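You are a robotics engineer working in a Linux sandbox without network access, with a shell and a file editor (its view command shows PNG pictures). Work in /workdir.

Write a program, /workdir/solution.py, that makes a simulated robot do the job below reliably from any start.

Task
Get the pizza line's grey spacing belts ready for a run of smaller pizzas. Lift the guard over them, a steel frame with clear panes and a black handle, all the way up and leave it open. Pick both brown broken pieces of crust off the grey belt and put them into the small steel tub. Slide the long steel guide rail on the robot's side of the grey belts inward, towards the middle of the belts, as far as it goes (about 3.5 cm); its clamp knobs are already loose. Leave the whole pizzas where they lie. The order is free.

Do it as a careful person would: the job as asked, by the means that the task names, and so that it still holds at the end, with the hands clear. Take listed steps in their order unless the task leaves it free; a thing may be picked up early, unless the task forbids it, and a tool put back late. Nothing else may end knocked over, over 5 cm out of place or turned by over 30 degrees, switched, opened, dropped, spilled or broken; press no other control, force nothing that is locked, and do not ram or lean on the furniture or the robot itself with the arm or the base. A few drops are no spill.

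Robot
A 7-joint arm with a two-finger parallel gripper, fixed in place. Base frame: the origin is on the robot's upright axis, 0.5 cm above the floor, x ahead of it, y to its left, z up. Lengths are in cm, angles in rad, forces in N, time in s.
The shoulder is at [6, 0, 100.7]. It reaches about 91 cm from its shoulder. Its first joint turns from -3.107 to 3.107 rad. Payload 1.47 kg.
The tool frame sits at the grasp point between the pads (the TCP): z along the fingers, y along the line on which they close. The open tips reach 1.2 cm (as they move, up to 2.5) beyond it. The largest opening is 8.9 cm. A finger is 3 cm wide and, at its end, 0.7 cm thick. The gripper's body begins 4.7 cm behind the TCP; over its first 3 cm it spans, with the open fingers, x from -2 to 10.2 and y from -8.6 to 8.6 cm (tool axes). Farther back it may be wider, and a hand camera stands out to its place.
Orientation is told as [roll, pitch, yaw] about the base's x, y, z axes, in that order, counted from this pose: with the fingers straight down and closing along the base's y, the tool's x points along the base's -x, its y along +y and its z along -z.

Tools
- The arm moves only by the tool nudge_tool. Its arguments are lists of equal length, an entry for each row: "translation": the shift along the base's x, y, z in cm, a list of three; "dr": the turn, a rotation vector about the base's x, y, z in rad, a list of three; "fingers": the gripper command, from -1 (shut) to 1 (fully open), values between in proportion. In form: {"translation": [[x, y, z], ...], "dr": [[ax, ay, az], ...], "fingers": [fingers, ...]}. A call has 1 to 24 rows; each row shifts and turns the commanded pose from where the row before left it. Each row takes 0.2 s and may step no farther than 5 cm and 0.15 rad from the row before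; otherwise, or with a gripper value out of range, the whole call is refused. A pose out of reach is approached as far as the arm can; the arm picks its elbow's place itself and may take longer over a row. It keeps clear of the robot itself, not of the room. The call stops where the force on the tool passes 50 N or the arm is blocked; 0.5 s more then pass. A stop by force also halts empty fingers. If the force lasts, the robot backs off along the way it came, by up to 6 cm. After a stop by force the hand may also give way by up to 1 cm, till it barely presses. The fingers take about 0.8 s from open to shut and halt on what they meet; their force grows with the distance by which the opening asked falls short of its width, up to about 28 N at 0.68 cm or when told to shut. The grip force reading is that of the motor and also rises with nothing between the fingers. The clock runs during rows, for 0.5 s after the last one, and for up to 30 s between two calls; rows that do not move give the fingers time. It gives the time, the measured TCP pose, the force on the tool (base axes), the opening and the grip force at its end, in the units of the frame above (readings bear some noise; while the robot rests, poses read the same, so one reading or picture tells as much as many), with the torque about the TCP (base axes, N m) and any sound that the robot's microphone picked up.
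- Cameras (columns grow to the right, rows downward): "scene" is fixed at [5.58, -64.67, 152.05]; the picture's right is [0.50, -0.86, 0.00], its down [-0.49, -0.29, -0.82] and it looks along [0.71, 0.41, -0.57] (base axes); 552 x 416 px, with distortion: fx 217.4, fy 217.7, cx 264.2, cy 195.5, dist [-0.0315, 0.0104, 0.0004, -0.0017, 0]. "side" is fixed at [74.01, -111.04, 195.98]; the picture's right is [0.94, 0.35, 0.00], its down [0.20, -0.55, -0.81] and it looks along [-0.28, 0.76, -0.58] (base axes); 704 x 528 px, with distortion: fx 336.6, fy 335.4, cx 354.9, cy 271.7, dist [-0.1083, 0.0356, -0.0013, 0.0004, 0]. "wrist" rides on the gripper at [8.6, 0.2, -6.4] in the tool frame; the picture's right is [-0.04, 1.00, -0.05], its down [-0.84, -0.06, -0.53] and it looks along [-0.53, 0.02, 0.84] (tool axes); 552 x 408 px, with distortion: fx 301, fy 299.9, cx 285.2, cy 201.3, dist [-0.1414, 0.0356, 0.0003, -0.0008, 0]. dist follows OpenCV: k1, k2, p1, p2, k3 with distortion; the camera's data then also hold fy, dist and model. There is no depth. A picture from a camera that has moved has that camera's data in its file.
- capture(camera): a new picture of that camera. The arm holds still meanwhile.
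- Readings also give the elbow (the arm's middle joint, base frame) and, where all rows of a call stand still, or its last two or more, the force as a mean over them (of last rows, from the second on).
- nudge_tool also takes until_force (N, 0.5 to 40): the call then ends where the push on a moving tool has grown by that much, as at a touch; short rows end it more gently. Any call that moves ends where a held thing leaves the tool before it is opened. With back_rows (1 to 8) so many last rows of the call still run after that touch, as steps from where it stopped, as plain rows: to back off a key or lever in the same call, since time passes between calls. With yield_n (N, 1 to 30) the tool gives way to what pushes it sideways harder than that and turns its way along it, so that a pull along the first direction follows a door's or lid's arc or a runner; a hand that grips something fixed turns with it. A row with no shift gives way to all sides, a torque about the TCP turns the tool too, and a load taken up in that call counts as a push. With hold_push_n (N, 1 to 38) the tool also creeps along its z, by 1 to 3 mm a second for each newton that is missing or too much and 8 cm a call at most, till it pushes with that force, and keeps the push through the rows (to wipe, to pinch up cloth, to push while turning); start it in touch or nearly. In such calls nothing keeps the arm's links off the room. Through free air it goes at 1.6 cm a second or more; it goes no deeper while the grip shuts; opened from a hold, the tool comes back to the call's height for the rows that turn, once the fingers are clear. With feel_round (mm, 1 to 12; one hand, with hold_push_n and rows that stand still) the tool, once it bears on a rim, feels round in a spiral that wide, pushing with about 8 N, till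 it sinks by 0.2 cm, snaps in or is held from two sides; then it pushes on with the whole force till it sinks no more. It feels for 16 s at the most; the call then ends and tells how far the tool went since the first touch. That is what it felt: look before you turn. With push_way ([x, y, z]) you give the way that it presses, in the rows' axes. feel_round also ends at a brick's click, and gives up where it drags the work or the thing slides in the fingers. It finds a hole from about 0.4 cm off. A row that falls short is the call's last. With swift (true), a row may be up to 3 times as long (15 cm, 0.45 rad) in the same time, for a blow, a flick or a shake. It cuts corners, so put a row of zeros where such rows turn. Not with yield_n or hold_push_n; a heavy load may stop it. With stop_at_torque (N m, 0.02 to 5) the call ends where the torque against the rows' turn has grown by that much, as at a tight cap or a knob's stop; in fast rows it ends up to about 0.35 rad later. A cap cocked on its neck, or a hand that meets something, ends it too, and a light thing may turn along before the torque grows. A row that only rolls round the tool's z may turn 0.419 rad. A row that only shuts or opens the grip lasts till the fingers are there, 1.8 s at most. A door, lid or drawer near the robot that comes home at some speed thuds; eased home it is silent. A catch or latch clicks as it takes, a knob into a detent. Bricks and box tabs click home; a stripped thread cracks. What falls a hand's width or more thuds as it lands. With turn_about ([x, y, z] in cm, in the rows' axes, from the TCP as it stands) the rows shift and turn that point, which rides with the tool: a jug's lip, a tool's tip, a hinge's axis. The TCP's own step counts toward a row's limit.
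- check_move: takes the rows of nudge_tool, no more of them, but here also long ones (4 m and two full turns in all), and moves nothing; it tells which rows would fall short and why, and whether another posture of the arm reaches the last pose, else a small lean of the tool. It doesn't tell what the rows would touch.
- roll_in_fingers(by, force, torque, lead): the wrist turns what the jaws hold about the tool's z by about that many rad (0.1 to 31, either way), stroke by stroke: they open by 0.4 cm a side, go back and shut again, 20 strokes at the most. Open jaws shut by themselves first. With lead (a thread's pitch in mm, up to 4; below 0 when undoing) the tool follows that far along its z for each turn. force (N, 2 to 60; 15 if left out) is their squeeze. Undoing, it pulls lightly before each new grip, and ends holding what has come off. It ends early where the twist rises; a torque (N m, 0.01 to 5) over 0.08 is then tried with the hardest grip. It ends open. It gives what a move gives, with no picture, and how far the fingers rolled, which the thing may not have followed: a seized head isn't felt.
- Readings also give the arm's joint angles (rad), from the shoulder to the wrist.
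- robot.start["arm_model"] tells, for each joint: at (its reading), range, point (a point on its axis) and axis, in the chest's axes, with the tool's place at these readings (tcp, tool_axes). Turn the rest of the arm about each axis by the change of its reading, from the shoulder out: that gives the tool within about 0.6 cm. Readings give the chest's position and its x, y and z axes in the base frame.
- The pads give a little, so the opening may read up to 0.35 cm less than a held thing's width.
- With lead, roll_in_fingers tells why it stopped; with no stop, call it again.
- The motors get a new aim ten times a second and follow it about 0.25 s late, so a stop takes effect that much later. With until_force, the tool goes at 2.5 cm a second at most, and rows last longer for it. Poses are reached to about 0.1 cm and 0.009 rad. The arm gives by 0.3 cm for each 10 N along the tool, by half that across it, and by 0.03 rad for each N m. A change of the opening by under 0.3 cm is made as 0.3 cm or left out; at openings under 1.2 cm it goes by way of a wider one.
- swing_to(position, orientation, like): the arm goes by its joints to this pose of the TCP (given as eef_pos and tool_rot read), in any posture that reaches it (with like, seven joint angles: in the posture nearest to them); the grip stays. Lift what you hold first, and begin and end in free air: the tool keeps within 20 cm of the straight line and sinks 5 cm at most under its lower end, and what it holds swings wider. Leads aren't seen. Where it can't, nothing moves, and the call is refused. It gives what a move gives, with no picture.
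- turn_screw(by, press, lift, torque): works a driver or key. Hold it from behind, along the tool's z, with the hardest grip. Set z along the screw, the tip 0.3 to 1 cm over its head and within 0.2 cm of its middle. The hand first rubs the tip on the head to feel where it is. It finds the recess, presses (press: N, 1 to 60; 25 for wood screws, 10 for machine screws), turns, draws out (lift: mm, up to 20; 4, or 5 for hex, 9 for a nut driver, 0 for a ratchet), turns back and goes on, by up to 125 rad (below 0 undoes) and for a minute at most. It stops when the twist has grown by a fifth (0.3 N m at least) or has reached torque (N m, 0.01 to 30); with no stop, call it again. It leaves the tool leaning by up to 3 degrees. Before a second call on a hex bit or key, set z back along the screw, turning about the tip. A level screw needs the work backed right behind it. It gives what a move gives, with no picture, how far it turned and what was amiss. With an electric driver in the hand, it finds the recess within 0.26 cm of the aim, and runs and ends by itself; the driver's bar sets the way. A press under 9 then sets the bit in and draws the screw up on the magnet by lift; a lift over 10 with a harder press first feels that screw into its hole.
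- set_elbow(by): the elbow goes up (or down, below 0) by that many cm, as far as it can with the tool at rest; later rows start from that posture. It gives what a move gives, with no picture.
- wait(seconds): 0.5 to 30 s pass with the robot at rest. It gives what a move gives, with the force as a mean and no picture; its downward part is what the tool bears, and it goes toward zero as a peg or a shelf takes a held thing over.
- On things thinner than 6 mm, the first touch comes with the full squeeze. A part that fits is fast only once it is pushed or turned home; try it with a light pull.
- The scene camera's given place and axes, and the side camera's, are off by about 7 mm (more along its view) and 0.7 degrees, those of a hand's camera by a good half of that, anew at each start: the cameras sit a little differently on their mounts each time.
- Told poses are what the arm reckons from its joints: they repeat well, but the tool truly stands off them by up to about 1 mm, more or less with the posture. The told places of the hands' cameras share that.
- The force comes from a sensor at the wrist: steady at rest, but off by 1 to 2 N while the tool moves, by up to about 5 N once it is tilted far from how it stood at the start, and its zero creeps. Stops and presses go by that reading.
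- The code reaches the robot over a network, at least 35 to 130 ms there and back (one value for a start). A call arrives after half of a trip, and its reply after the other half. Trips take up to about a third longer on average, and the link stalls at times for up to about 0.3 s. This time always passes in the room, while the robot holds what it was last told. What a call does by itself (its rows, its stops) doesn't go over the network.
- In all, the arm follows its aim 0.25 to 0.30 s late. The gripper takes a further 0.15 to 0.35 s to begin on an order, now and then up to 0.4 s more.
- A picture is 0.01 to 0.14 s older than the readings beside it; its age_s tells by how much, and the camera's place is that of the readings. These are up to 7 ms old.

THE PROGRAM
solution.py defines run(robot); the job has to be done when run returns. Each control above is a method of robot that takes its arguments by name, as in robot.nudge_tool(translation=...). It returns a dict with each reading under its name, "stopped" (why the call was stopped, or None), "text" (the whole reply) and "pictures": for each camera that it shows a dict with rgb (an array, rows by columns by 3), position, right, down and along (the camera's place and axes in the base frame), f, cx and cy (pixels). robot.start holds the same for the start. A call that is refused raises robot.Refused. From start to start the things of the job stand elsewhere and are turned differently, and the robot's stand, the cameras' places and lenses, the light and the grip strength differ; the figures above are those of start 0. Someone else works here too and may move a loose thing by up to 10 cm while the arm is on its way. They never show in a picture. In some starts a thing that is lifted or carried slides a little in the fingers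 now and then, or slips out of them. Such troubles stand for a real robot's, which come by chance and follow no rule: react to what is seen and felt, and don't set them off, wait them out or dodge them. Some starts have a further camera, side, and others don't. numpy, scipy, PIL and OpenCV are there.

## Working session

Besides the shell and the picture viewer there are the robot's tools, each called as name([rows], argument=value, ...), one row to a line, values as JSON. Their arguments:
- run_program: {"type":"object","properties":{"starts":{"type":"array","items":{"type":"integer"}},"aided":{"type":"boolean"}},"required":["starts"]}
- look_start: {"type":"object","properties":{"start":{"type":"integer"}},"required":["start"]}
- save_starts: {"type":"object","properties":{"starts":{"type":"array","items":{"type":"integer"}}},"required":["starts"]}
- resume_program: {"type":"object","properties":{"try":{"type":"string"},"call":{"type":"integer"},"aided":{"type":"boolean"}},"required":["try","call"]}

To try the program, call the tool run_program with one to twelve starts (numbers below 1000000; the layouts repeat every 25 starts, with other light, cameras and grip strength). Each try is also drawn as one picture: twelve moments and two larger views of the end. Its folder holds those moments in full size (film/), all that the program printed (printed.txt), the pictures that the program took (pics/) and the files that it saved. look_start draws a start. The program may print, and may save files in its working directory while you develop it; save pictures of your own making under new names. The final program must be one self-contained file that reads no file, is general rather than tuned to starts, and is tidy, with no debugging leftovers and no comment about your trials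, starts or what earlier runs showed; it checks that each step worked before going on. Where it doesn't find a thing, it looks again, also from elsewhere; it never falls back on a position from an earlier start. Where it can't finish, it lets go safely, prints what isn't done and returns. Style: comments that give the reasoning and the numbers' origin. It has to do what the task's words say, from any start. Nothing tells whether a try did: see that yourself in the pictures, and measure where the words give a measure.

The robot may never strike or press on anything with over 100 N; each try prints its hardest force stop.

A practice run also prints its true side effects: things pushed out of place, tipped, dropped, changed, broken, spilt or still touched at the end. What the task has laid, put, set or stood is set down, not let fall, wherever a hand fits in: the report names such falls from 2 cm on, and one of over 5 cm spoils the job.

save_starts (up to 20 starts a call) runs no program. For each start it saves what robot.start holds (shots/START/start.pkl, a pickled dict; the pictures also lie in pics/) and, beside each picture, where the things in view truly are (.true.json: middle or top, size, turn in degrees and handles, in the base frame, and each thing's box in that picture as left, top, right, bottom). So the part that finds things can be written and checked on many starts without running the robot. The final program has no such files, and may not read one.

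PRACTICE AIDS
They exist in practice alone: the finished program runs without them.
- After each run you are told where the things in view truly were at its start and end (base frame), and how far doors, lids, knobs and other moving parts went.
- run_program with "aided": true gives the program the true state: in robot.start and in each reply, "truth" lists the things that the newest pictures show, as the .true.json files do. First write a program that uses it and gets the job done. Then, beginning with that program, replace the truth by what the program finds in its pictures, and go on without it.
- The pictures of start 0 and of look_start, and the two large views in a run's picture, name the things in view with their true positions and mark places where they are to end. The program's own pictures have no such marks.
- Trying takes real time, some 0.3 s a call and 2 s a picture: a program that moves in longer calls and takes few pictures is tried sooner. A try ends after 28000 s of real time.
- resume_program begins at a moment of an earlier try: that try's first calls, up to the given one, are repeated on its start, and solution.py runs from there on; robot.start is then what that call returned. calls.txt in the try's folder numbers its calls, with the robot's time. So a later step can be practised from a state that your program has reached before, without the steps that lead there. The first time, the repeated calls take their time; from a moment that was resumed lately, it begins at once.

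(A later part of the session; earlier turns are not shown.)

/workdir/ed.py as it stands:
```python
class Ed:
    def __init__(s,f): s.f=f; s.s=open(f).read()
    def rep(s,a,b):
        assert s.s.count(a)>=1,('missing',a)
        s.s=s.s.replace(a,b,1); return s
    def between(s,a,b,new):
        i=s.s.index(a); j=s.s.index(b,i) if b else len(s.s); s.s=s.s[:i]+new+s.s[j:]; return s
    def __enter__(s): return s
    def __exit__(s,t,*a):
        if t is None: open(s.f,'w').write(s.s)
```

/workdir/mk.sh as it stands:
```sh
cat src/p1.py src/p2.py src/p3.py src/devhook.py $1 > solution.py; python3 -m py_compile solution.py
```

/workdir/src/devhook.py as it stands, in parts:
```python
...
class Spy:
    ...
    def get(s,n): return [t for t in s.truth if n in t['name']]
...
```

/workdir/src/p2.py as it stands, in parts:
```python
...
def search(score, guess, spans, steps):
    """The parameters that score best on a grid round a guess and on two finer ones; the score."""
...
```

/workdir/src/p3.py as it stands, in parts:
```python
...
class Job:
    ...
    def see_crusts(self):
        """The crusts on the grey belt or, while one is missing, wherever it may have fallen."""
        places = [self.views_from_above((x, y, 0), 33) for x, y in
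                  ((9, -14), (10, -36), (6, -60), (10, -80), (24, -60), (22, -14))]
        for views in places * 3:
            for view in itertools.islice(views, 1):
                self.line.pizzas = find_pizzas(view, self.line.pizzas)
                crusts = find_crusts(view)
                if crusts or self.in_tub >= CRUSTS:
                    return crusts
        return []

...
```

run_program(starts=[807,812,821,819,800,808,813,815,822,811,820,818])

```text
start 807: the program ran to its end; ended at 287 s after 157 calls; force stops 0; side effects: none; picture: runs/025_start807/film.png
truly, at the start (base frame, cm): guard lid middle [107.7, 18.6, 115.0], turned to -0.0 degrees (shut 0.0, open 52.0); piece of crust middle [71.2, -21.8, 90.3]; scrap tub middle [31.6, -63.1, 93.4], turned -33.0 degrees; piece of crust middle [78.0, -30.6, 90.2]; aisle side guide rail middle [92.0, 17.8, 96.5], slid to 0.0 (shut 0.0, open 3.5); aisle side entry clamp knob middle [70.1, -5.2, 106.4], turned to 180.0 degrees (shut 0.0, open 180.0)
truly, at the end (base frame, cm): guard lid middle [115.3, 11.6, 158.4], turned to 52.0 degrees (shut 0.0, open 52.0); piece of crust middle [30.5, -64.1, 90.7]; scrap tub middle [31.6, -63.1, 93.4], turned -33.0 degrees; piece of crust middle [30.9, -62.7, 91.8]; aisle side guide rail middle [94.6, 15.5, 96.5], slid to 3.5 (shut 0.0, open 3.5)
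truly, parts that move: guard lid turns from 0 (shut) to 52 (open) degrees: -0 at the start, -0 to 52 on the way, 52 at the end; aisle side guide rail slides from 0 (shut) to 35 (open) mm: 0 at the start, 0 to 35 on the way, 35 at the end; aisle side entry clamp knob turns from 0 (shut) to 180 (open) degrees: 180 at the start, 180 to 180 on the way, 180 at the end; second air knob turns from 0 (shut) to 270 (open) degrees: 180 at the start, 180 to 180 on the way, 180 at the end; first air knob turns from 0 (shut) to 270 (open) degrees: 180 at the start, 180 to 180 on the way, 180 at the end; cabinet side entry clamp knob turns from 0 (shut) to 180 (open) degrees: 0 at the start, 0 to 0 on the way, 0 at the end
nearer True
picked at [ 10.19 -16.01  -0.  ] -156 4.8 2.6
cpu 27 t 286.9 calls 157

start 812: the program ran to its end; ended at 203 s after 98 calls; force stops 0; side effects: none; picture: runs/025_start812/film.png
truly, at the start (base frame, cm): guard lid middle [109.1, 11.8, 116.2], turned to -0.0 degrees (shut 0.0, open 52.0); piece of crust middle [69.2, -25.3, 91.4]; scrap tub middle [28.5, -63.7, 94.7], turned -107.0 degrees; piece of crust middle [75.1, -34.6, 91.3]; aisle side guide rail middle [93.4, 12.4, 97.6], slid to 0.0 (shut 0.0, open 3.5); aisle side entry clamp knob middle [69.5, -8.7, 107.6], turned to 180.0 degrees (shut 0.0, open 180.0)
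truly, at the end (base frame, cm): guard lid middle [116.0, 4.2, 159.5], turned to 52.0 degrees (shut 0.0, open 52.0); piece of crust middle [29.0, -65.6, 91.8]; scrap tub middle [28.5, -63.7, 94.7], turned -107.0 degrees; piece of crust middle [27.0, -62.4, 92.5]; aisle side guide rail middle [95.7, 9.8, 97.6], slid to 3.5 (shut 0.0, open 3.5)
truly, parts that move: guard lid turns from 0 (shut) to 52 (open) degrees: -0 at the start, -0 to 52 on the way, 52 at the end; aisle side guide rail slides from 0 (shut) to 35 (open) mm: 0 at the start, 0 to 35 on the way, 35 at the end; aisle side entry clamp knob turns from 0 (shut) to 180 (open) degrees: 180 at the start, 180 to 180 on the way, 180 at the end; first air knob turns from 0 (shut) to 270 (open) degrees: 180 at the start, 180 to 180 on the way, 180 at the end; second air knob turns from 0 (shut) to 270 (open) degrees: 180 at the start, 180 to 180 on the way, 180 at the end; cabinet side entry clamp knob turns from 0 (shut) to 180 (open) degrees: 0 at the start, 0 to 0 on the way, 0 at the end; crumb drawer slides from 0 (shut) to 740 (open) mm: 0 at the start, 0 to 0 on the way, 0 at the end
cpu 17 t 202.9 calls 98

start 821: the program ran to its end; ended at 247 s after 143 calls; force stops 0; side effects: none; picture: runs/025_start821/film.png
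truly, at the start (base frame, cm): guard lid middle [110.3, 7.2, 114.8], turned to -0.0 degrees (shut 0.0, open 52.0); piece of crust middle [69.3, -28.6, 90.1]; scrap tub middle [29.4, -69.4, 93.2], turned -123.0 degrees; piece of crust middle [74.9, -38.1, 90.0]; aisle side guide rail middle [94.6, 8.4, 96.3], slid to 0.0 (shut 0.0, open 3.5)
truly, at the end (base frame, cm): guard lid middle [117.0, -0.6, 158.2], turned to 52.0 degrees (shut 0.0, open 52.0); piece of crust middle [28.3, -71.1, 90.4]; scrap tub middle [29.4, -69.4, 93.2], turned -123.0 degrees; piece of crust middle [28.6, -69.4, 91.6]; aisle side guide rail middle [96.9, 5.7, 96.3], slid to 3.5 (shut 0.0, open 3.5)
truly, parts that move: guard lid turns from 0 (shut) to 52 (open) degrees: -0 at the start, -0 to 52 on the way, 52 at the end; aisle side guide rail slides from 0 (shut) to 35 (open) mm: 0 at the start, 0 to 35 on the way, 35 at the end; aisle side entry clamp knob turns from 0 (shut) to 180 (open) degrees: 180 at the start, 180 to 180 on the way, 180 at the end; first air knob turns from 0 (shut) to 270 (open) degrees: 180 at the start, 180 to 180 on the way, 180 at the end; second air knob turns from 0 (shut) to 270 (open) degrees: 180 at the start, 180 to 180 on the way, 180 at the end; cabinet side entry clamp knob turns from 0 (shut) to 180 (open) degrees: 0 at the start, 0 to 0 on the way, 0 at the end; crumb drawer slides from 0 (shut) to 740 (open) mm: 0 at the start, 0 to 0 on the way, 0 at the end
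cpu 22 t 247.2 calls 143

start 819: the program ran to its end; ended at 272 s after 149 calls; force stops 0; side effects: none; picture: runs/025_start819/film.png
truly, at the start (base frame, cm): guard lid middle [92.3, 12.0, 115.3], turned to -0.0 degrees (shut 0.0, open 52.0); piece of crust middle [56.2, -28.7, 90.6]; scrap tub middle [14.8, -64.0, 93.8], turned 59.0 degrees; piece of crust middle [63.0, -37.4, 90.5]; aisle side guide rail middle [76.5, 11.2, 96.8], slid to 0.0 (shut 0.0, open 3.5); aisle side entry clamp knob middle [54.9, -12.1, 106.7], turned to 180.0 degrees (shut 0.0, open 180.0)
truly, at the end (base frame, cm): guard lid middle [99.9, 5.2, 158.7], turned to 52.0 degrees (shut 0.0, open 52.0); piece of crust middle [13.8, -65.4, 91.0]; scrap tub middle [14.8, -64.0, 93.8], turned 59.0 degrees; piece of crust middle [14.2, -64.2, 92.2]; aisle side guide rail middle [79.1, 8.8, 96.8], slid to 3.5 (shut 0.0, open 3.5)
truly, parts that move: guard lid turns from 0 (shut) to 52 (open) degrees: -0 at the start, -0 to 52 on the way, 52 at the end; aisle side guide rail slides from 0 (shut) to 35 (open) mm: 0 at the start, 0 to 35 on the way, 35 at the end; aisle side entry clamp knob turns from 0 (shut) to 180 (open) degrees: 180 at the start, 180 to 180 on the way, 180 at the end; second air knob turns from 0 (shut) to 270 (open) degrees: 180 at the start, 180 to 180 on the way, 180 at the end; first air knob turns from 0 (shut) to 270 (open) degrees: 180 at the start, 180 to 180 on the way, 180 at the end; cabinet side entry clamp knob turns from 0 (shut) to 180 (open) degrees: 0 at the start, 0 to 0 on the way, 0 at the end
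REFUSED swing_to [ 0.77 -1.01 -0.13  1.86 -0.08  1.86 -2.42]
cpu 29 t 272.2 calls 148

start 800: the program ran to its end; ended at 194 s after 94 calls; force stops 0; side effects: none; picture: runs/025_start800/film.png
truly, at the start (base frame, cm): guard lid middle [118.7, 14.4, 120.4], turned to 6.3 degrees (shut 0.0, open 52.0); piece of crust middle [81.9, -25.8, 90.1]; scrap tub middle [46.6, -68.0, 93.5], turned -46.0 degrees; piece of crust middle [88.5, -34.7, 90.1]; aisle side guide rail middle [103.6, 13.4, 96.3], slid to 0.0 (shut 0.0, open 3.5)
truly, at the end (base frame, cm): guard lid middle [126.8, 6.7, 158.2], turned to 52.0 degrees (shut 0.0, open 52.0); piece of crust middle [47.0, -71.4, 90.5]; scrap tub middle [46.6, -68.0, 93.5], turned -46.0 degrees; piece of crust middle [45.4, -68.0, 91.1]; aisle side guide rail middle [106.1, 11.0, 96.3], slid to 3.5 (shut 0.0, open 3.5)
truly, parts that move: guard lid turns from 0 (shut) to 52 (open) degrees: 6.3 at the start, 6.3 to 52 on the way, 52 at the end; aisle side guide rail slides from 0 (shut) to 35 (open) mm: 0 at the start, 0 to 35 on the way, 35 at the end; aisle side entry clamp knob turns from 0 (shut) to 180 (open) degrees: 180 at the start, 180 to 180 on the way, 180 at the end; first air knob turns from 0 (shut) to 270 (open) degrees: 180 at the start, 180 to 180 on the way, 180 at the end; second air knob turns from 0 (shut) to 270 (open) degrees: 180 at the start, 180 to 180 on the way, 180 at the end; cabinet side entry clamp knob turns from 0 (shut) to 180 (open) degrees: 0 at the start, 0 to 0 on the way, 0 at the end
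cpu 16 t 194.2 calls 94

start 808: the program ran to its end; ended at 189 s after 96 calls; force stops 0; side effects: none; picture: runs/025_start808/film.png
truly, at the start (base frame, cm): guard lid middle [114.9, -5.2, 123.9], turned to 8.7 degrees (shut 0.0, open 52.0); piece of crust middle [73.1, -40.1, 91.5]; scrap tub middle [30.6, -74.9, 94.8], turned -56.0 degrees; piece of crust middle [78.4, -49.9, 91.4]; aisle side guide rail middle [100.0, -4.3, 97.7], slid to 0.0 (shut 0.0, open 3.5)
truly, at the end (base frame, cm): guard lid middle [122.0, -14.2, 159.6], turned to 52.0 degrees (shut 0.0, open 52.0); piece of crust middle [30.6, -77.9, 91.9]; scrap tub middle [30.6, -74.9, 94.8], turned -56.0 degrees; piece of crust middle [29.8, -74.3, 92.5]; aisle side guide rail middle [102.1, -7.0, 97.7], slid to 3.5 (shut 0.0, open 3.5)
truly, parts that move: guard lid turns from 0 (shut) to 52 (open) degrees: 8.7 at the start, 8.7 to 52 on the way, 52 at the end; aisle side guide rail slides from 0 (shut) to 35 (open) mm: 0 at the start, 0 to 35 on the way, 35 at the end; aisle side entry clamp knob turns from 0 (shut) to 180 (open) degrees: 180 at the start, 180 to 180 on the way, 180 at the end; first air knob turns from 0 (shut) to 270 (open) degrees: 180 at the start, 180 to 180 on the way, 180 at the end; second air knob turns from 0 (shut) to 270 (open) degrees: 180 at the start, 180 to 180 on the way, 180 at the end; cabinet side entry clamp knob turns from 0 (shut) to 180 (open) degrees: 0 at the start, 0 to 0 on the way, 0 at the end; crumb drawer slides from 0 (shut) to 740 (open) mm: 0 at the start, 0 to 0 on the way, 0 at the end
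cpu 16 t 189.1 calls 96

start 813: the program ran to its end; ended at 212 s after 94 calls; force stops 0; side effects: none; picture: runs/025_start813/film.png
truly, at the start (base frame, cm): guard lid middle [106.7, 11.5, 115.1], turned to -0.0 degrees (shut 0.0, open 52.0); piece of crust middle [70.0, -28.8, 90.4]; scrap tub middle [33.0, -72.8, 93.6], turned 44.0 degrees; piece of crust middle [76.8, -37.6, 90.3]; aisle side guide rail middle [90.9, 10.8, 96.5], slid to 0.0 (shut 0.0, open 3.5)
truly, at the end (base frame, cm): guard lid middle [114.2, 4.5, 158.5], turned to 52.0 degrees (shut 0.0, open 52.0); piece of crust middle [32.1, -72.8, 90.7]; scrap tub middle [33.0, -72.8, 93.6], turned 44.0 degrees; piece of crust middle [33.2, -74.1, 91.9]; aisle side guide rail middle [93.5, 8.5, 96.5], slid to 3.5 (shut 0.0, open 3.5)
truly, parts that move: guard lid turns from 0 (shut) to 52 (open) degrees: -0 at the start, -0 to 52 on the way, 52 at the end; aisle side guide rail slides from 0 (shut) to 35 (open) mm: 0 at the start, 0 to 35 on the way, 35 at the end; aisle side entry clamp knob turns from 0 (shut) to 180 (open) degrees: 180 at the start, 180 to 180 on the way, 180 at the end; first air knob turns from 0 (shut) to 270 (open) degrees: 180 at the start, 180 to 180 on the way, 180 at the end; second air knob turns from 0 (shut) to 270 (open) degrees: 180 at the start, 180 to 180 on the way, 180 at the end; cabinet side entry clamp knob turns from 0 (shut) to 180 (open) degrees: 0 at the start, 0 to 0 on the way, 0 at the end; crumb drawer slides from 0 (shut) to 740 (open) mm: 0 at the start, 0 to 0 on the way, 0 at the end
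cpu 18 t 212.0 calls 94

start 815: the program ran to its end; ended at 211 s after 99 calls; force stops 0; side effects: none; picture: runs/025_start815/film.png
truly, at the start (base frame, cm): guard lid middle [106.3, 6.1, 120.9], turned to 6.3 degrees (shut 0.0, open 52.0); piece of crust middle [70.2, -34.7, 90.6]; scrap tub middle [25.2, -69.2, 93.8], turned -143.0 degrees; piece of crust middle [76.9, -43.5, 90.5]; aisle side guide rail middle [91.2, 4.9, 96.7], slid to 0.0 (shut 0.0, open 3.5); aisle side entry clamp knob middle [69.2, -18.1, 106.7], turned to 180.0 degrees (shut 0.0, open 180.0)
truly, at the end (base frame, cm): guard lid middle [114.5, -1.5, 158.7], turned to 52.0 degrees (shut 0.0, open 52.0); piece of crust middle [24.2, -72.3, 90.9]; scrap tub middle [25.2, -69.2, 93.8], turned -143.0 degrees; piece of crust middle [23.3, -68.5, 91.4]; aisle side guide rail middle [93.8, 2.5, 96.7], slid to 3.5 (shut 0.0, open 3.5)
truly, parts that move: guard lid turns from 0 (shut) to 52 (open) degrees: 6.3 at the start, 6.3 to 52 on the way, 52 at the end; aisle side guide rail slides from 0 (shut) to 35 (open) mm: 0 at the start, 0 to 35 on the way, 35 at the end; aisle side entry clamp knob turns from 0 (shut) to 180 (open) degrees: 180 at the start, 180 to 180 on the way, 180 at the end; second air knob turns from 0 (shut) to 270 (open) degrees: 180 at the start, 180 to 180 on the way, 180 at the end; first air knob turns from 0 (shut) to 270 (open) degrees: 180 at the start, 180 to 180 on the way, 180 at the end; cabinet side entry clamp knob turns from 0 (shut) to 180 (open) degrees: 0 at the start, 0 to 0 on the way, 0 at the end
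cpu 18 t 211.1 calls 99

start 822: the program ran to its end; ended at 247 s after 140 calls; force stops 0; side effects: none; picture: runs/025_start822/film.png
truly, at the start (base frame, cm): guard lid middle [115.6, 11.3, 115.5], turned to -0.0 degrees (shut 0.0, open 52.0); piece of crust middle [78.3, -28.3, 90.7]; scrap tub middle [41.2, -71.7, 93.9], turned 116.0 degrees; piece of crust middle [84.8, -37.3, 90.7]; aisle side guide rail middle [99.9, 10.9, 96.9], slid to 0.0 (shut 0.0, open 3.5)
truly, at the end (base frame, cm): guard lid middle [123.0, 4.2, 158.8], turned to 52.0 degrees (shut 0.0, open 52.0); piece of crust middle [41.1, -70.1, 91.1]; scrap tub middle [41.2, -71.6, 93.9], turned 116.0 degrees; piece of crust middle [40.0, -69.2, 92.2]; aisle side guide rail middle [102.4, 8.5, 96.9], slid to 3.5 (shut 0.0, open 3.5)
truly, parts that move: guard lid turns from 0 (shut) to 52 (open) degrees: -0 at the start, -0 to 52 on the way, 52 at the end; aisle side guide rail slides from 0 (shut) to 35 (open) mm: 0 at the start, 0 to 35 on the way, 35 at the end; aisle side entry clamp knob turns from 0 (shut) to 180 (open) degrees: 180 at the start, 180 to 180 on the way, 180 at the end; first air knob turns from 0 (shut) to 270 (open) degrees: 180 at the start, 180 to 180 on the way, 180 at the end; second air knob turns from 0 (shut) to 270 (open) degrees: 180 at the start, 180 to 180 on the way, 180 at the end; cabinet side entry clamp knob turns from 0 (shut) to 180 (open) degrees: 0 at the start, 0 to 0 on the way, 0 at the end
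cpu 21 t 246.5 calls 140

start 811: the program ran to its end; ended at 201 s after 99 calls; force stops 0; side effects: none; picture: runs/025_start811/film.png
truly, at the start (base frame, cm): guard lid middle [108.3, 21.8, 121.6], turned to 6.7 degrees (shut 0.0, open 52.0); piece of crust middle [73.9, -20.3, 91.0]; scrap tub middle [38.8, -66.6, 94.2], turned -83.0 degrees; piece of crust middle [80.9, -28.9, 91.0]; aisle side guide rail middle [93.4, 20.0, 97.2], slid to 0.0 (shut 0.0, open 3.5); aisle side entry clamp knob middle [72.2, -3.8, 107.2], turned to 180.0 degrees (shut 0.0, open 180.0)
truly, at the end (base frame, cm): guard lid middle [116.9, 14.5, 159.1], turned to 52.0 degrees (shut 0.0, open 52.0); piece of crust middle [38.6, -70.3, 91.4]; scrap tub middle [38.8, -66.6, 94.2], turned -83.0 degrees; piece of crust middle [38.9, -66.0, 91.6]; aisle side guide rail middle [96.0, 17.7, 97.2], slid to 3.5 (shut 0.0, open 3.5)
truly, parts that move: guard lid turns from 0 (shut) to 52 (open) degrees: 6.7 at the start, 6.7 to 52 on the way, 52 at the end; aisle side guide rail slides from 0 (shut) to 35 (open) mm: 0 at the start, 0 to 35 on the way, 35 at the end; aisle side entry clamp knob turns from 0 (shut) to 180 (open) degrees: 180 at the start, 180 to 180 on the way, 180 at the end; first air knob turns from 0 (shut) to 270 (open) degrees: 180 at the start, 180 to 180 on the way, 180 at the end; second air knob turns from 0 (shut) to 270 (open) degrees: 180 at the start, 180 to 180 on the way, 180 at the end; cabinet side entry clamp knob turns from 0 (shut) to 180 (open) degrees: 0 at the start, 0 to 0 on the way, 0 at the end
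cpu 18 t 200.5 calls 99

start 820: the program ran to its end; ended at 203 s after 97 calls; force stops 0; side effects: none; picture: runs/025_start820/film.png
truly, at the start (base frame, cm): guard lid middle [111.4, 3.4, 114.9], turned to -0.0 degrees (shut 0.0, open 52.0); piece of crust middle [69.8, -31.7, 90.1]; scrap tub middle [23.8, -67.9, 93.4], turned -176.0 degrees; piece of crust middle [75.3, -41.3, 90.1]; aisle side guide rail middle [95.7, 4.8, 96.3], slid to 0.0 (shut 0.0, open 3.5)
truly, at the end (base frame, cm): guard lid middle [118.0, -4.5, 158.2], turned to 52.0 degrees (shut 0.0, open 52.0); piece of crust middle [24.4, -71.0, 90.5]; scrap tub middle [23.8, -67.9, 93.4], turned -176.0 degrees; piece of crust middle [22.5, -66.3, 90.8]; aisle side guide rail middle [98.0, 2.1, 96.3], slid to 3.5 (shut 0.0, open 3.5)
truly, parts that move: guard lid turns from 0 (shut) to 52 (open) degrees: -0 at the start, -0 to 52 on the way, 52 at the end; aisle side guide rail slides from 0 (shut) to 35 (open) mm: 0 at the start, 0 to 35 on the way, 35 at the end; aisle side entry clamp knob turns from 0 (shut) to 180 (open) degrees: 180 at the start, 180 to 180 on the way, 180 at the end; first air knob turns from 0 (shut) to 270 (open) degrees: 180 at the start, 180 to 180 on the way, 180 at the end; second air knob turns from 0 (shut) to 270 (open) degrees: 180 at the start, 180 to 180 on the way, 180 at the end; cabinet side entry clamp knob turns from 0 (shut) to 180 (open) degrees: 0 at the start, 0 to 0 on the way, 0 at the end
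cpu 17 t 202.7 calls 97

start 818: the program ran to its end; ended at 200 s after 98 calls; force stops 0; side effects: none; picture: runs/025_start818/film.png
truly, at the start (base frame, cm): guard lid middle [62.2, 98.8, 120.3], turned to 6.7 degrees (shut 0.0, open 52.0); piece of crust middle [67.4, 44.5, 89.6]; scrap tub middle [69.1, -10.7, 93.0], turned 32.0 degrees; piece of crust middle [78.5, 43.4, 89.6]; aisle side guide rail middle [52.9, 86.9, 95.8], slid to 0.0 (shut 0.0, open 3.5)
truly, at the end (base frame, cm): guard lid middle [73.4, 99.6, 157.8], turned to 52.0 degrees (shut 0.0, open 52.0); piece of crust middle [68.7, -11.7, 90.1]; scrap tub middle [69.1, -10.7, 93.0], turned 32.0 degrees; piece of crust middle [72.4, -10.3, 90.0]; aisle side guide rail middle [56.4, 87.1, 95.8], slid to 3.5 (shut 0.0, open 3.5)
truly, parts that move: guard lid turns from 0 (shut) to 52 (open) degrees: 6.7 at the start, 6.7 to 52 on the way, 52 at the end; aisle side guide rail slides from 0 (shut) to 35 (open) mm: 0 at the start, 0 to 35 on the way, 35 at the end; aisle side entry clamp knob turns from 0 (shut) to 180 (open) degrees: 180 at the start, 180 to 180 on the way, 180 at the end; first air knob turns from 0 (shut) to 270 (open) degrees: 180 at the start, 180 to 180 on the way, 180 at the end; second air knob turns from 0 (shut) to 270 (open) degrees: 180 at the start, 180 to 180 on the way, 180 at the end; cabinet side entry clamp knob turns from 0 (shut) to 180 (open) degrees: 0 at the start, 0 to 0 on the way, 0 at the end; crumb drawer slides from 0 (shut) to 740 (open) mm: 0 at the start, 0 to 0 on the way, 0 at the end
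cpu 17 t 200.4 calls 98
```

```bash
cd /workdir && python3 - <<'EOF'
from ed import Ed
with Ed('src/p3.py') as e:
    e.rep("for views in places * 3:","for views in places * (1 if self.stacked else 3):")
EOF
cat > t54.py <<'EOF'
import re,sys,glob,numpy as np
for f in sorted(glob.glob('runs/%s*/spy.txt'%sys.argv[1])):
    ph='survey'; M={}
    for l in open(f):
        m=re.search(r'(\w+) cpu\d+',l)
        if m: ph=m[1]
        m=re.search(r'^\d+ (\w+).* F\[([^\]]*)\]',l)
        if m:
            k='swing' if m[1]=='swing_to' else {'crusts':'rail','guard':'lift','close':'pick','held':'carry'}.get(ph,ph)
            M[k]=max(M.get(k,0),np.linalg.norm(np.array(m[2].split(),float)))
    print(f[9:-8],' '.join('%s %.1f'%x for x in M.items() if x[0]!='survey'))
EOF
python3 t54.py 025; sh mk.sh
```

```text
start800 swing 1.1 lift 5.2 rail 6.2 pick 1.2 carry 0.6 overtub 1.2
start807 swing 1.1 lift 4.1 rail 6.4 pick 0.9 carry 1.1 overtub 1.6
start808 swing 1.8 lift 4.5 rail 6.1 pick 1.3 carry 0.9 overtub 1.5
start811 swing 1.7 lift 5.4 rail 5.9 pick 1.0 carry 1.1 overtub 1.9
start812 swing 1.0 lift 4.3 rail 6.9 pick 1.1 carry 0.9 overtub 1.3
start813 swing 1.0 lift 5.3 rail 7.9 pick 1.1 carry 0.6 overtub 1.4
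start815 swing 1.2 lift 6.3 rail 6.5 pick 1.0 carry 1.0 overtub 1.0
start818 swing 1.7 lift 5.6 rail 6.2 pick 1.6 carry 1.0 overtub 1.2
start819 swing 8.2 lift 9.9 rail 5.5 pick 5.4 carry 3.1 overtub 2.4
start820 swing 0.8 lift 4.5 rail 6.7 pick 0.9 carry 1.0 overtub 1.4
start821 swing 1.6 lift 6.5 rail 6.4 pick 1.4 carry 0.8 overtub 1.5
start822 swing 1.1 lift 4.0 rail 7.0 pick 0.9 carry 0.5 overtub 1.5
```

View /workdir/runs/025_start812/film.png

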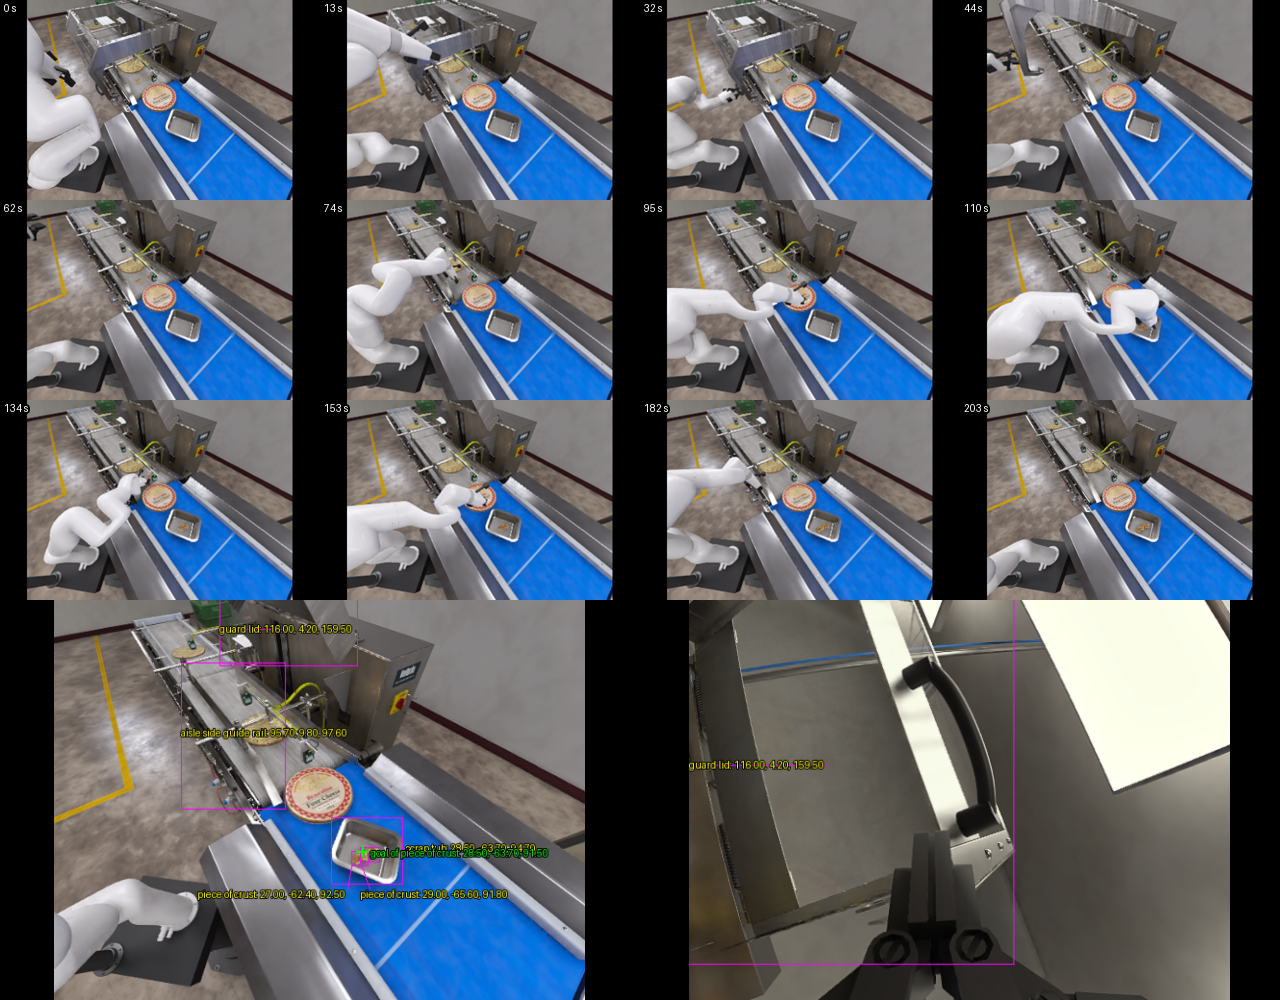

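```bash
cd /workdir && ls runs/025_start819 && cut -c1-220 runs/025_start819/spy.txt | head -90
```

```text
calls.txt
film
film.png
pics
printed.txt
solution.py
spy.txt
views.pkl
1 nudge_tool  t2 p[ 42.15   9.45 122.95] F[0.1 0.2 0. ] w0.00 g18 q[ 1.44 -0.38 -0.84  1.48 -0.29  1.91 -2.6 ]
2 swing_to  t6 p[ 30.72  16.59 126.46] F[-0.8 -0.4 -0.4] w0.00 g18 q[ 1.38 -0.5  -0.56  1.53 -0.05  1.98 -2.49]
   REFUSED swing_to it found no way there; nothing moved [ 0.77 -1.01 -0.13  1.86 -0.08  1.86 -2.42]
3 swing_to  t8 p[ 21.62  18.02 132.9 ] F[-0.6 -1.6 -0.1] w0.00 g18 q[ 0.96 -0.68 -0.17  1.62  0.15  1.87 -2.18]
4 swing_to  t9 p[ 33.17  -1.97 146.74] F[ 2.  -0.9  2.2] w0.00 g18 q[ 0.39 -0.75 -0.31  1.49  0.15  1.48 -1.85]
5 swing_to  t12 p[ 16.63 -25.78 160.74] F[4.5 2.9 3.9] w0.00 g18 q[-0.16 -0.82 -0.45  1.37  0.11  1.07 -1.51]
6 swing_to  t13 p[ 30.42 -36.02 116.21] F[ 1.2 -0.4  0.9] w0.00 g18 q[-0.69 -0.27 -0.35  1.81  0.16  1.42 -1.57]
7 swing_to  t15 p[ 29.16 -38.76 119.49] F[2.1 0.5 1.9] w0.00 g18 q[-1.06 -0.38 -0.09  1.94  0.28  1.18 -1.03]
8 swing_to  t16 p[ 26.78 -41.86 121.18] F[2.7 1.6 1.5] w0.00 g17 q[-1.53 -0.5   0.26  2.08  0.44  0.93 -0.53]
9 swing_to  t18 p[ 23.32 -40.51 126.41] F[2.6 2.6 2.5] w0.00 g18 q[-1.65 -0.68  0.32  2.12  0.36  0.85 -0.23]
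10 capture {'camera': 'wrist'} survey cpu4
11 swing_to  t20 p[ 22.22 -47.74 121.38] F[2.8 2.2 2.2] w0.00 g19 q[-1.49 -0.38  0.17  2.01  0.26  0.83 -0.15]
12 swing_to  t22 p[ 40.3  -34.7  129.71] F[2.2 1.3 1.9] w0.00 g18 q[-0.89 -0.27  0.09  1.61  0.01  1.22  0.02]
13 capture {'camera': 'wrist'} survey cpu5
14 swing_to  t28 p[ 37.47 -33.31 141.12] F[3.1 3.9 2.9] w0.00 g18 q[-0.78 -0.48  0.1   1.75 -0.54  0.91  0.7 ]
15 swing_to  t29 p[ 51.72 -13.49 149.9 ] F[4.5 3.4 3.5] w0.00 g18 q[-0.53 -0.41  0.28  1.58 -0.55  0.75  0.77]
16 swing_to  t30 p[ 53.85   4.35 148.6 ] F[4.3 2.1 3.4] w0.00 g18 q[-0.06 -0.36  0.23  1.53 -0.56  0.86  0.6 ]
17 swing_to  t33 p[ 49.24  21.98 147.12] F[3.4 0.3 2.7] w0.00 g18 q[ 0.42 -0.32  0.18  1.47 -0.57  0.97  0.44]
18 swing_to  t34 p[ 44.24  29.04 112.87] F[2.6 1.1 2.6] w0.00 g18 q[ 0.78 -0.12  0.17  1.87 -0.7   1.37  0.72]
19 swing_to  t36 p[31.29 21.14 96.67] F[3.8 3.7 3.3] w0.00 g19 q[ 1.15  0.1   0.14  2.25 -0.81  1.79  1.  ]
20 capture {'camera': 'wrist'} guard cpu9
      guard seen 0.0
21 swing_to  t40 p[36.93 13.42 86.61] F[3.9 5.  3.2] w0.00 g18 q[ 1.44  0.53 -0.39  2.24 -0.82  1.61  1.11]
22 nudge_tool  t41 p[36.94 13.41 86.61] F[4.1 5.  3.2] w5.05 g0 q[ 1.44  0.53 -0.39  2.24 -0.82  1.61  1.11]
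23 nudge_tool {'until_force': 6} t45 p[39.99  6.07 85.94] F[3.9 5.2 3.3] w5.05 g0 q[ 1.34  0.48 -0.47  2.4  -0.98  1.48  1.16]
24 nudge_tool  t47 p[39.98  6.12 85.87] F[1.6 5.9 3.7] w1.67 g28 q[ 1.34  0.48 -0.47  2.4  -0.98  1.48  1.16]
25 nudge_tool  t48 p[39.99  6.12 85.93] F[3.6 5.  3.4] w2.55 g0 q[ 1.34  0.48 -0.47  2.4  -0.98  1.48  1.16]
26 nudge_tool {'until_force': 40} t52 p[37.71  8.2  93.1 ] F[ 1.6  4.4 -1.5] w2.62 g3 q[ 1.41  0.19 -0.45  2.43 -0.96  1.67  1.02]
27 nudge_tool  t57 p[ 33.05  12.3  123.5 ] F[4.3 5.6 2.1] w2.55 g1 q[ 1.57 -0.31 -0.23  2.17 -1.3   2.35  0.45]
28 nudge_tool  t63 p[ 36.03   9.42 154.32] F[4.6 3.7 3.9] w2.55 g0 q[ 1.66 -0.67 -0.16  1.79 -1.92  1.84 -0.52]
29 nudge_tool  t64 p[ 36.63   8.83 156.81] F[7.3 3.4 5.8] w2.55 g0 q[ 1.69 -0.67 -0.18  1.71 -1.93  1.78 -0.59]
30 nudge_tool {'until_force': 25} t68 p[ 39.47   6.13 166.43] F[5.2 2.7 6. ] w2.58 g1 q[ 1.84 -0.56 -0.28  1.23 -1.86  1.54 -0.9 ]
31 nudge_tool  t70 p[ 29.64   7.85 165.85] F[4.6 2.7 4.1] w2.55 g0 q[ 1.74 -0.55 -0.    1.31 -1.86  1.75 -0.89]
32 swing_to  t72 p[ 33.99 -10.98 165.14] F[5.  2.6 4. ] w2.55 g0 q[ 1.61 -0.69 -0.1   1.22 -1.91  1.76 -0.56]
33 swing_to  t73 p[ 32.27   4.43 165.5 ] F[ 3.6 -1.4  6.7] w2.55 g0 q[ 1.44 -0.48 -0.04  1.35 -1.93  1.75 -0.56]
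34 swing_to  t75 p[ 34.85  15.16 158.79] F[4.3 5.  3.9] w2.55 g0 q[ 1.32 -0.21 -0.01  1.36 -1.93  1.95 -0.4 ]
35 swing_to  t78 p[ 32.99  18.99 156.4 ] F[3.8 6.2 3.7] w2.55 g0 q[ 0.07 -0.27  0.96  1.54 -1.89  1.9  -0.38] UNLIKE [ 1.25 -0.13  0.02  1.56 -2.19  2.12 -0.47]
36 capture {'camera': 'wrist'} guard cpu11
      guard seen 52.05555555555634
37 swing_to  t80 p[ 49.43   4.08 137.99] F[3.9 4.9 3.7] w2.55 g0 q[-0.09 -0.32  0.61  1.77 -1.29  1.52 -0.23]
38 swing_to  t82 p[ 51.19 -11.1  120.58] F[2.7 2.2 2.4] w2.55 g0 q[-0.26 -0.38  0.26  2.01 -0.69  1.13 -0.06]
39 swing_to  t83 p[ 47.04 -24.3  112.8 ] F[2.5 0.8 1.7] w2.55 g0 q[-0.42 -0.43 -0.09  2.24 -0.1   0.74  0.1 ]
40 capture {'camera': 'wrist'} crusts cpu12
41 swing_to  t86 p[ 52.41 -25.81  98.75] F[1.7 0.5 1.3] w2.55 g0 q[-0.42 -0.05 -0.07  2.18 -0.1   0.64  0.21]
42 nudge_tool  t87 p[ 52.42 -25.85  98.64] F[1.4 0.3 1.7] w5.55 g0 q[-0.42 -0.05 -0.07  2.18 -0.1   0.64  0.21]
43 capture {'camera': 'wrist'} close cpu12
      picked at [ 12.32 -10.89  -0.  ] -175 6.5 2.7
44 nudge_tool {'until_force': 3} t90 p[ 53.57 -26.72  94.49] F[1.9 0.4 1.6] w5.55 g0 q[-0.43  0.05 -0.07  2.19 -0.1   0.52  0.21]
45 nudge_tool {'until_force': 1.5} t94 p[ 53.59 -26.73  92.57] F[1.8 0.1 2. ] w5.55 g0 q[-0.43  0.08 -0.08  2.21 -0.1   0.47  0.22] STOP stopped in row 18: the force on the tool changed by as much as was asked; the comma
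46 nudge_tool  t95 p[ 53.68 -26.67  92.99] F[1.6 0.4 1.5] w5.55 g0 q[-0.42  0.07 -0.08  2.21 -0.11  0.48  0.24]
47 nudge_tool {'until_force': 5} t97 p[ 56.43 -28.77  93.01] F[1.6 0.5 1.6] w5.55 g0 q[-0.43  0.18 -0.08  2.07 -0.08  0.51  0.2 ]
48 nudge_tool  t99 p[ 56.44 -28.77  93.03] F[1.5 0.5 2. ] w1.33 g1 q[-0.43  0.18 -0.08  2.07 -0.08  0.51  0.2 ]
49 nudge_tool {'until_force': 10} t103 p[ 52.44 -25.74  98.52] F[1.6 0.2 1.3] w1.33 g0 q[-0.41 -0.05 -0.08  2.18 -0.1   0.64  0.23]
50 capture {'camera': 'wrist'} held cpu12
51 nudge_tool  t110 p[ 25.78 -57.92 104.46] F[2.2 1.  1.9] w1.33 g0 q[-0.81  0.19 -0.52  1.74  0.31  0.87 -0.49]
52 nudge_tool  t112 p[ 15.38 -63.83 104.44] F[ 1.2 -0.1  0.6] w1.33 g0 q[-1.07  0.53 -0.56  1.22  0.36  1.32 -0.54]
53 capture {'camera': 'wrist'} overtub cpu14
54 nudge_tool {'until_force': 3} t118 p[ 15.16 -64.92  94.73] F[1.  0.1 0.9] w1.33 g0 q[-1.06  0.59 -0.53  1.4   0.41  1.08 -0.59]
55 nudge_tool {'until_force': 1.5} t120 p[ 15.14 -64.92  93.53] F[0.7 0.2 1.8] w1.33 g0 q[-1.06  0.6  -0.53  1.42  0.41  1.05 -0.59] STOP stopped in row 11: the force on the tool changed by as much as was asked; the comm
56 capture {'camera': 'wrist'} overtub cpu15
57 nudge_tool  t122 p[ 15.14 -64.92  93.54] F[0.8 0.3 1.3] w3.53 g0 q[-1.06  0.6  -0.53  1.42  0.41  1.05 -0.59]
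58 nudge_tool  t125 p[ 14.73 -64.22 104.4 ] F[0.7 0.1 0.8] w3.53 g0 q[-1.09  0.54 -0.55  1.2   0.36  1.32 -0.54]
59 swing_to  t126 p[ 11.22 -58.62 111.73] F[1.4 0.9 2.1] w3.53 g0 q[-1.31  0.01 -0.24  1.78  0.29  0.89 -0.34]
60 swing_to  t128 p[ 12.46 -48.65 115.31] F[2.3 2.9 2.1] w3.53 g0 q[-1.66 -0.51  0.2   2.37  0.18  0.44 -0.1 ]
61 capture {'camera': 'wrist'} tubcheck cpu15
62 swing_to  t131 p[ 32.92 -40.42 114.  ] F[2.6 1.7 2.4] w3.53 g0 q[-1.16 -0.47  0.15  2.3   0.12  0.59 -0.06]
63 swing_to  t132 p[ 47.01 -24.33 112.73] F[2.3 0.6 2. ] w3.53 g0 q[-0.63 -0.43  0.08  2.24  0.04  0.74  0.  ]
64 capture {'camera': 'wrist'} crusts cpu16
65 swing_to  t136 p[ 49.46 -25.76 115.95] F[3.6 0.7 2.8] w3.53 g0 q[-0.73 -0.46  0.14  2.32  0.72  0.46 -0.49]
66 swing_to  t138 p[ 44.8  -32.37 115.85] F[4.2 2.  3.5] w3.53 g0 q[-0.74 -0.47  0.12  2.4   1.37  0.15 -0.95]
67 swing_to  t140 p[ 50.56 -33.98 107.37] F[3.6 1.5 3.3] w3.53 g0 q[-0.71 -0.17  0.07  2.26  1.72  0.26 -1.61]
68 swing_to  t141 p[ 55.7  -35.03  98.22] F[3.5 1.1 3.1] w3.53 g0 q[-0.7   0.12  0.07  2.13  2.1   0.35 -2.29]
69 nudge_tool  t142 p[ 55.69 -35.03  98.23] F[3.5 1.2 3. ] w5.59 g0 q[-0.7   0.12  0.07  2.13  2.09  0.35 -2.29]
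70 capture {'camera': 'wrist'} close cpu18
      picked at [ 23.18 -12.84  -0.  ] -154 4.8 2.9
71 nudge_tool {'until_force': 3} t145 p[ 57.09 -35.67  94.  ] F[3.8 1.1 3.3] w5.59 g0 q[-0.68  0.24  0.04  2.08  2.23  0.39 -2.44]
72 nudge_tool {'until_force': 1.5} t149 p[ 57.18 -35.63  92.28] F[3.8 1.2 3.6] w5.59 g0 q[-0.67  0.27  0.03  2.08  2.29  0.42 -2.5 ] STOP stopped in row 16: the force on the tool changed by as much as was asked; the comm
73 nudge_tool  t150 p[ 57.06 -35.67  92.55] F[3.8 1.3 3.5] w5.59 g0 q[-0.68  0.27  0.03  2.08  2.27  0.42 -2.49]
74 nudge_tool {'until_force': 5} t153 p[ 61.87 -37.02  92.54] F[3.8 1.3 3.2] w5.59 g0 q[-0.63  0.4   0.03  1.89  2.25  0.35 -2.44]
75 nudge_tool  t159 p[ 61.87 -37.05  92.57] F[3.8 1.4 3.3] w1.63 g1 q[-0.63  0.4   0.03  1.89  2.25  0.35 -2.44]
76 nudge_tool {'until_force': 10} t164 p[ 55.74 -35.25  98.03] F[3.7 1.1 2.7] w1.60 g0 q[-0.65  0.13  0.02  2.12  2.09  0.35 -2.28]
77 capture {'camera': 'wrist'} held cpu18
78 nudge_tool  t173 p[ 32.95 -52.99 103.38] F[2.1 1.1 1.5] w1.60 g0 q[-0.88  0.05 -0.25  1.98  0.21  0.61 -0.36]
79 nudge_tool  t175 p[ 14.89 -64.34 104.59] F[ 0.9 -0.1  1. ] w1.60 g0 q[-1.23  0.52 -0.33  1.19  0.24  1.31 -0.47]
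80 capture {'camera': 'wrist'} overtub cpu21
81 nudge_tool {'until_force': 3} t181 p[ 15.24 -65.07  94.85] F[0.5 0.6 1.1] w1.60 g0 q[-1.21  0.56 -0.32  1.4   0.27  1.06 -0.51]
82 nudge_tool {'until_force': 1.5} t183 p[ 15.2  -65.09  94.17] F[0.6 0.5 2.3] w1.60 g1 q[-1.21  0.56 -0.32  1.41  0.27  1.04 -0.51] STOP stopped in row 8: the force on the tool changed by as much as was asked; the comma
83 capture {'camera': 'wrist'} overtub cpu22
84 nudge_tool  t184 p[ 15.2  -65.09  94.16] F[0.7 0.4 0.9] w3.80 g0 q[-1.21  0.56 -0.32  1.41  0.27  1.04 -0.51]
85 nudge_tool  t187 p[ 14.66 -64.35 104.37] F[ 0.3 -0.1  0.6] w3.80 g0 q[-1.23  0.51 -0.34  1.2   0.24  1.3  -0.48]
```

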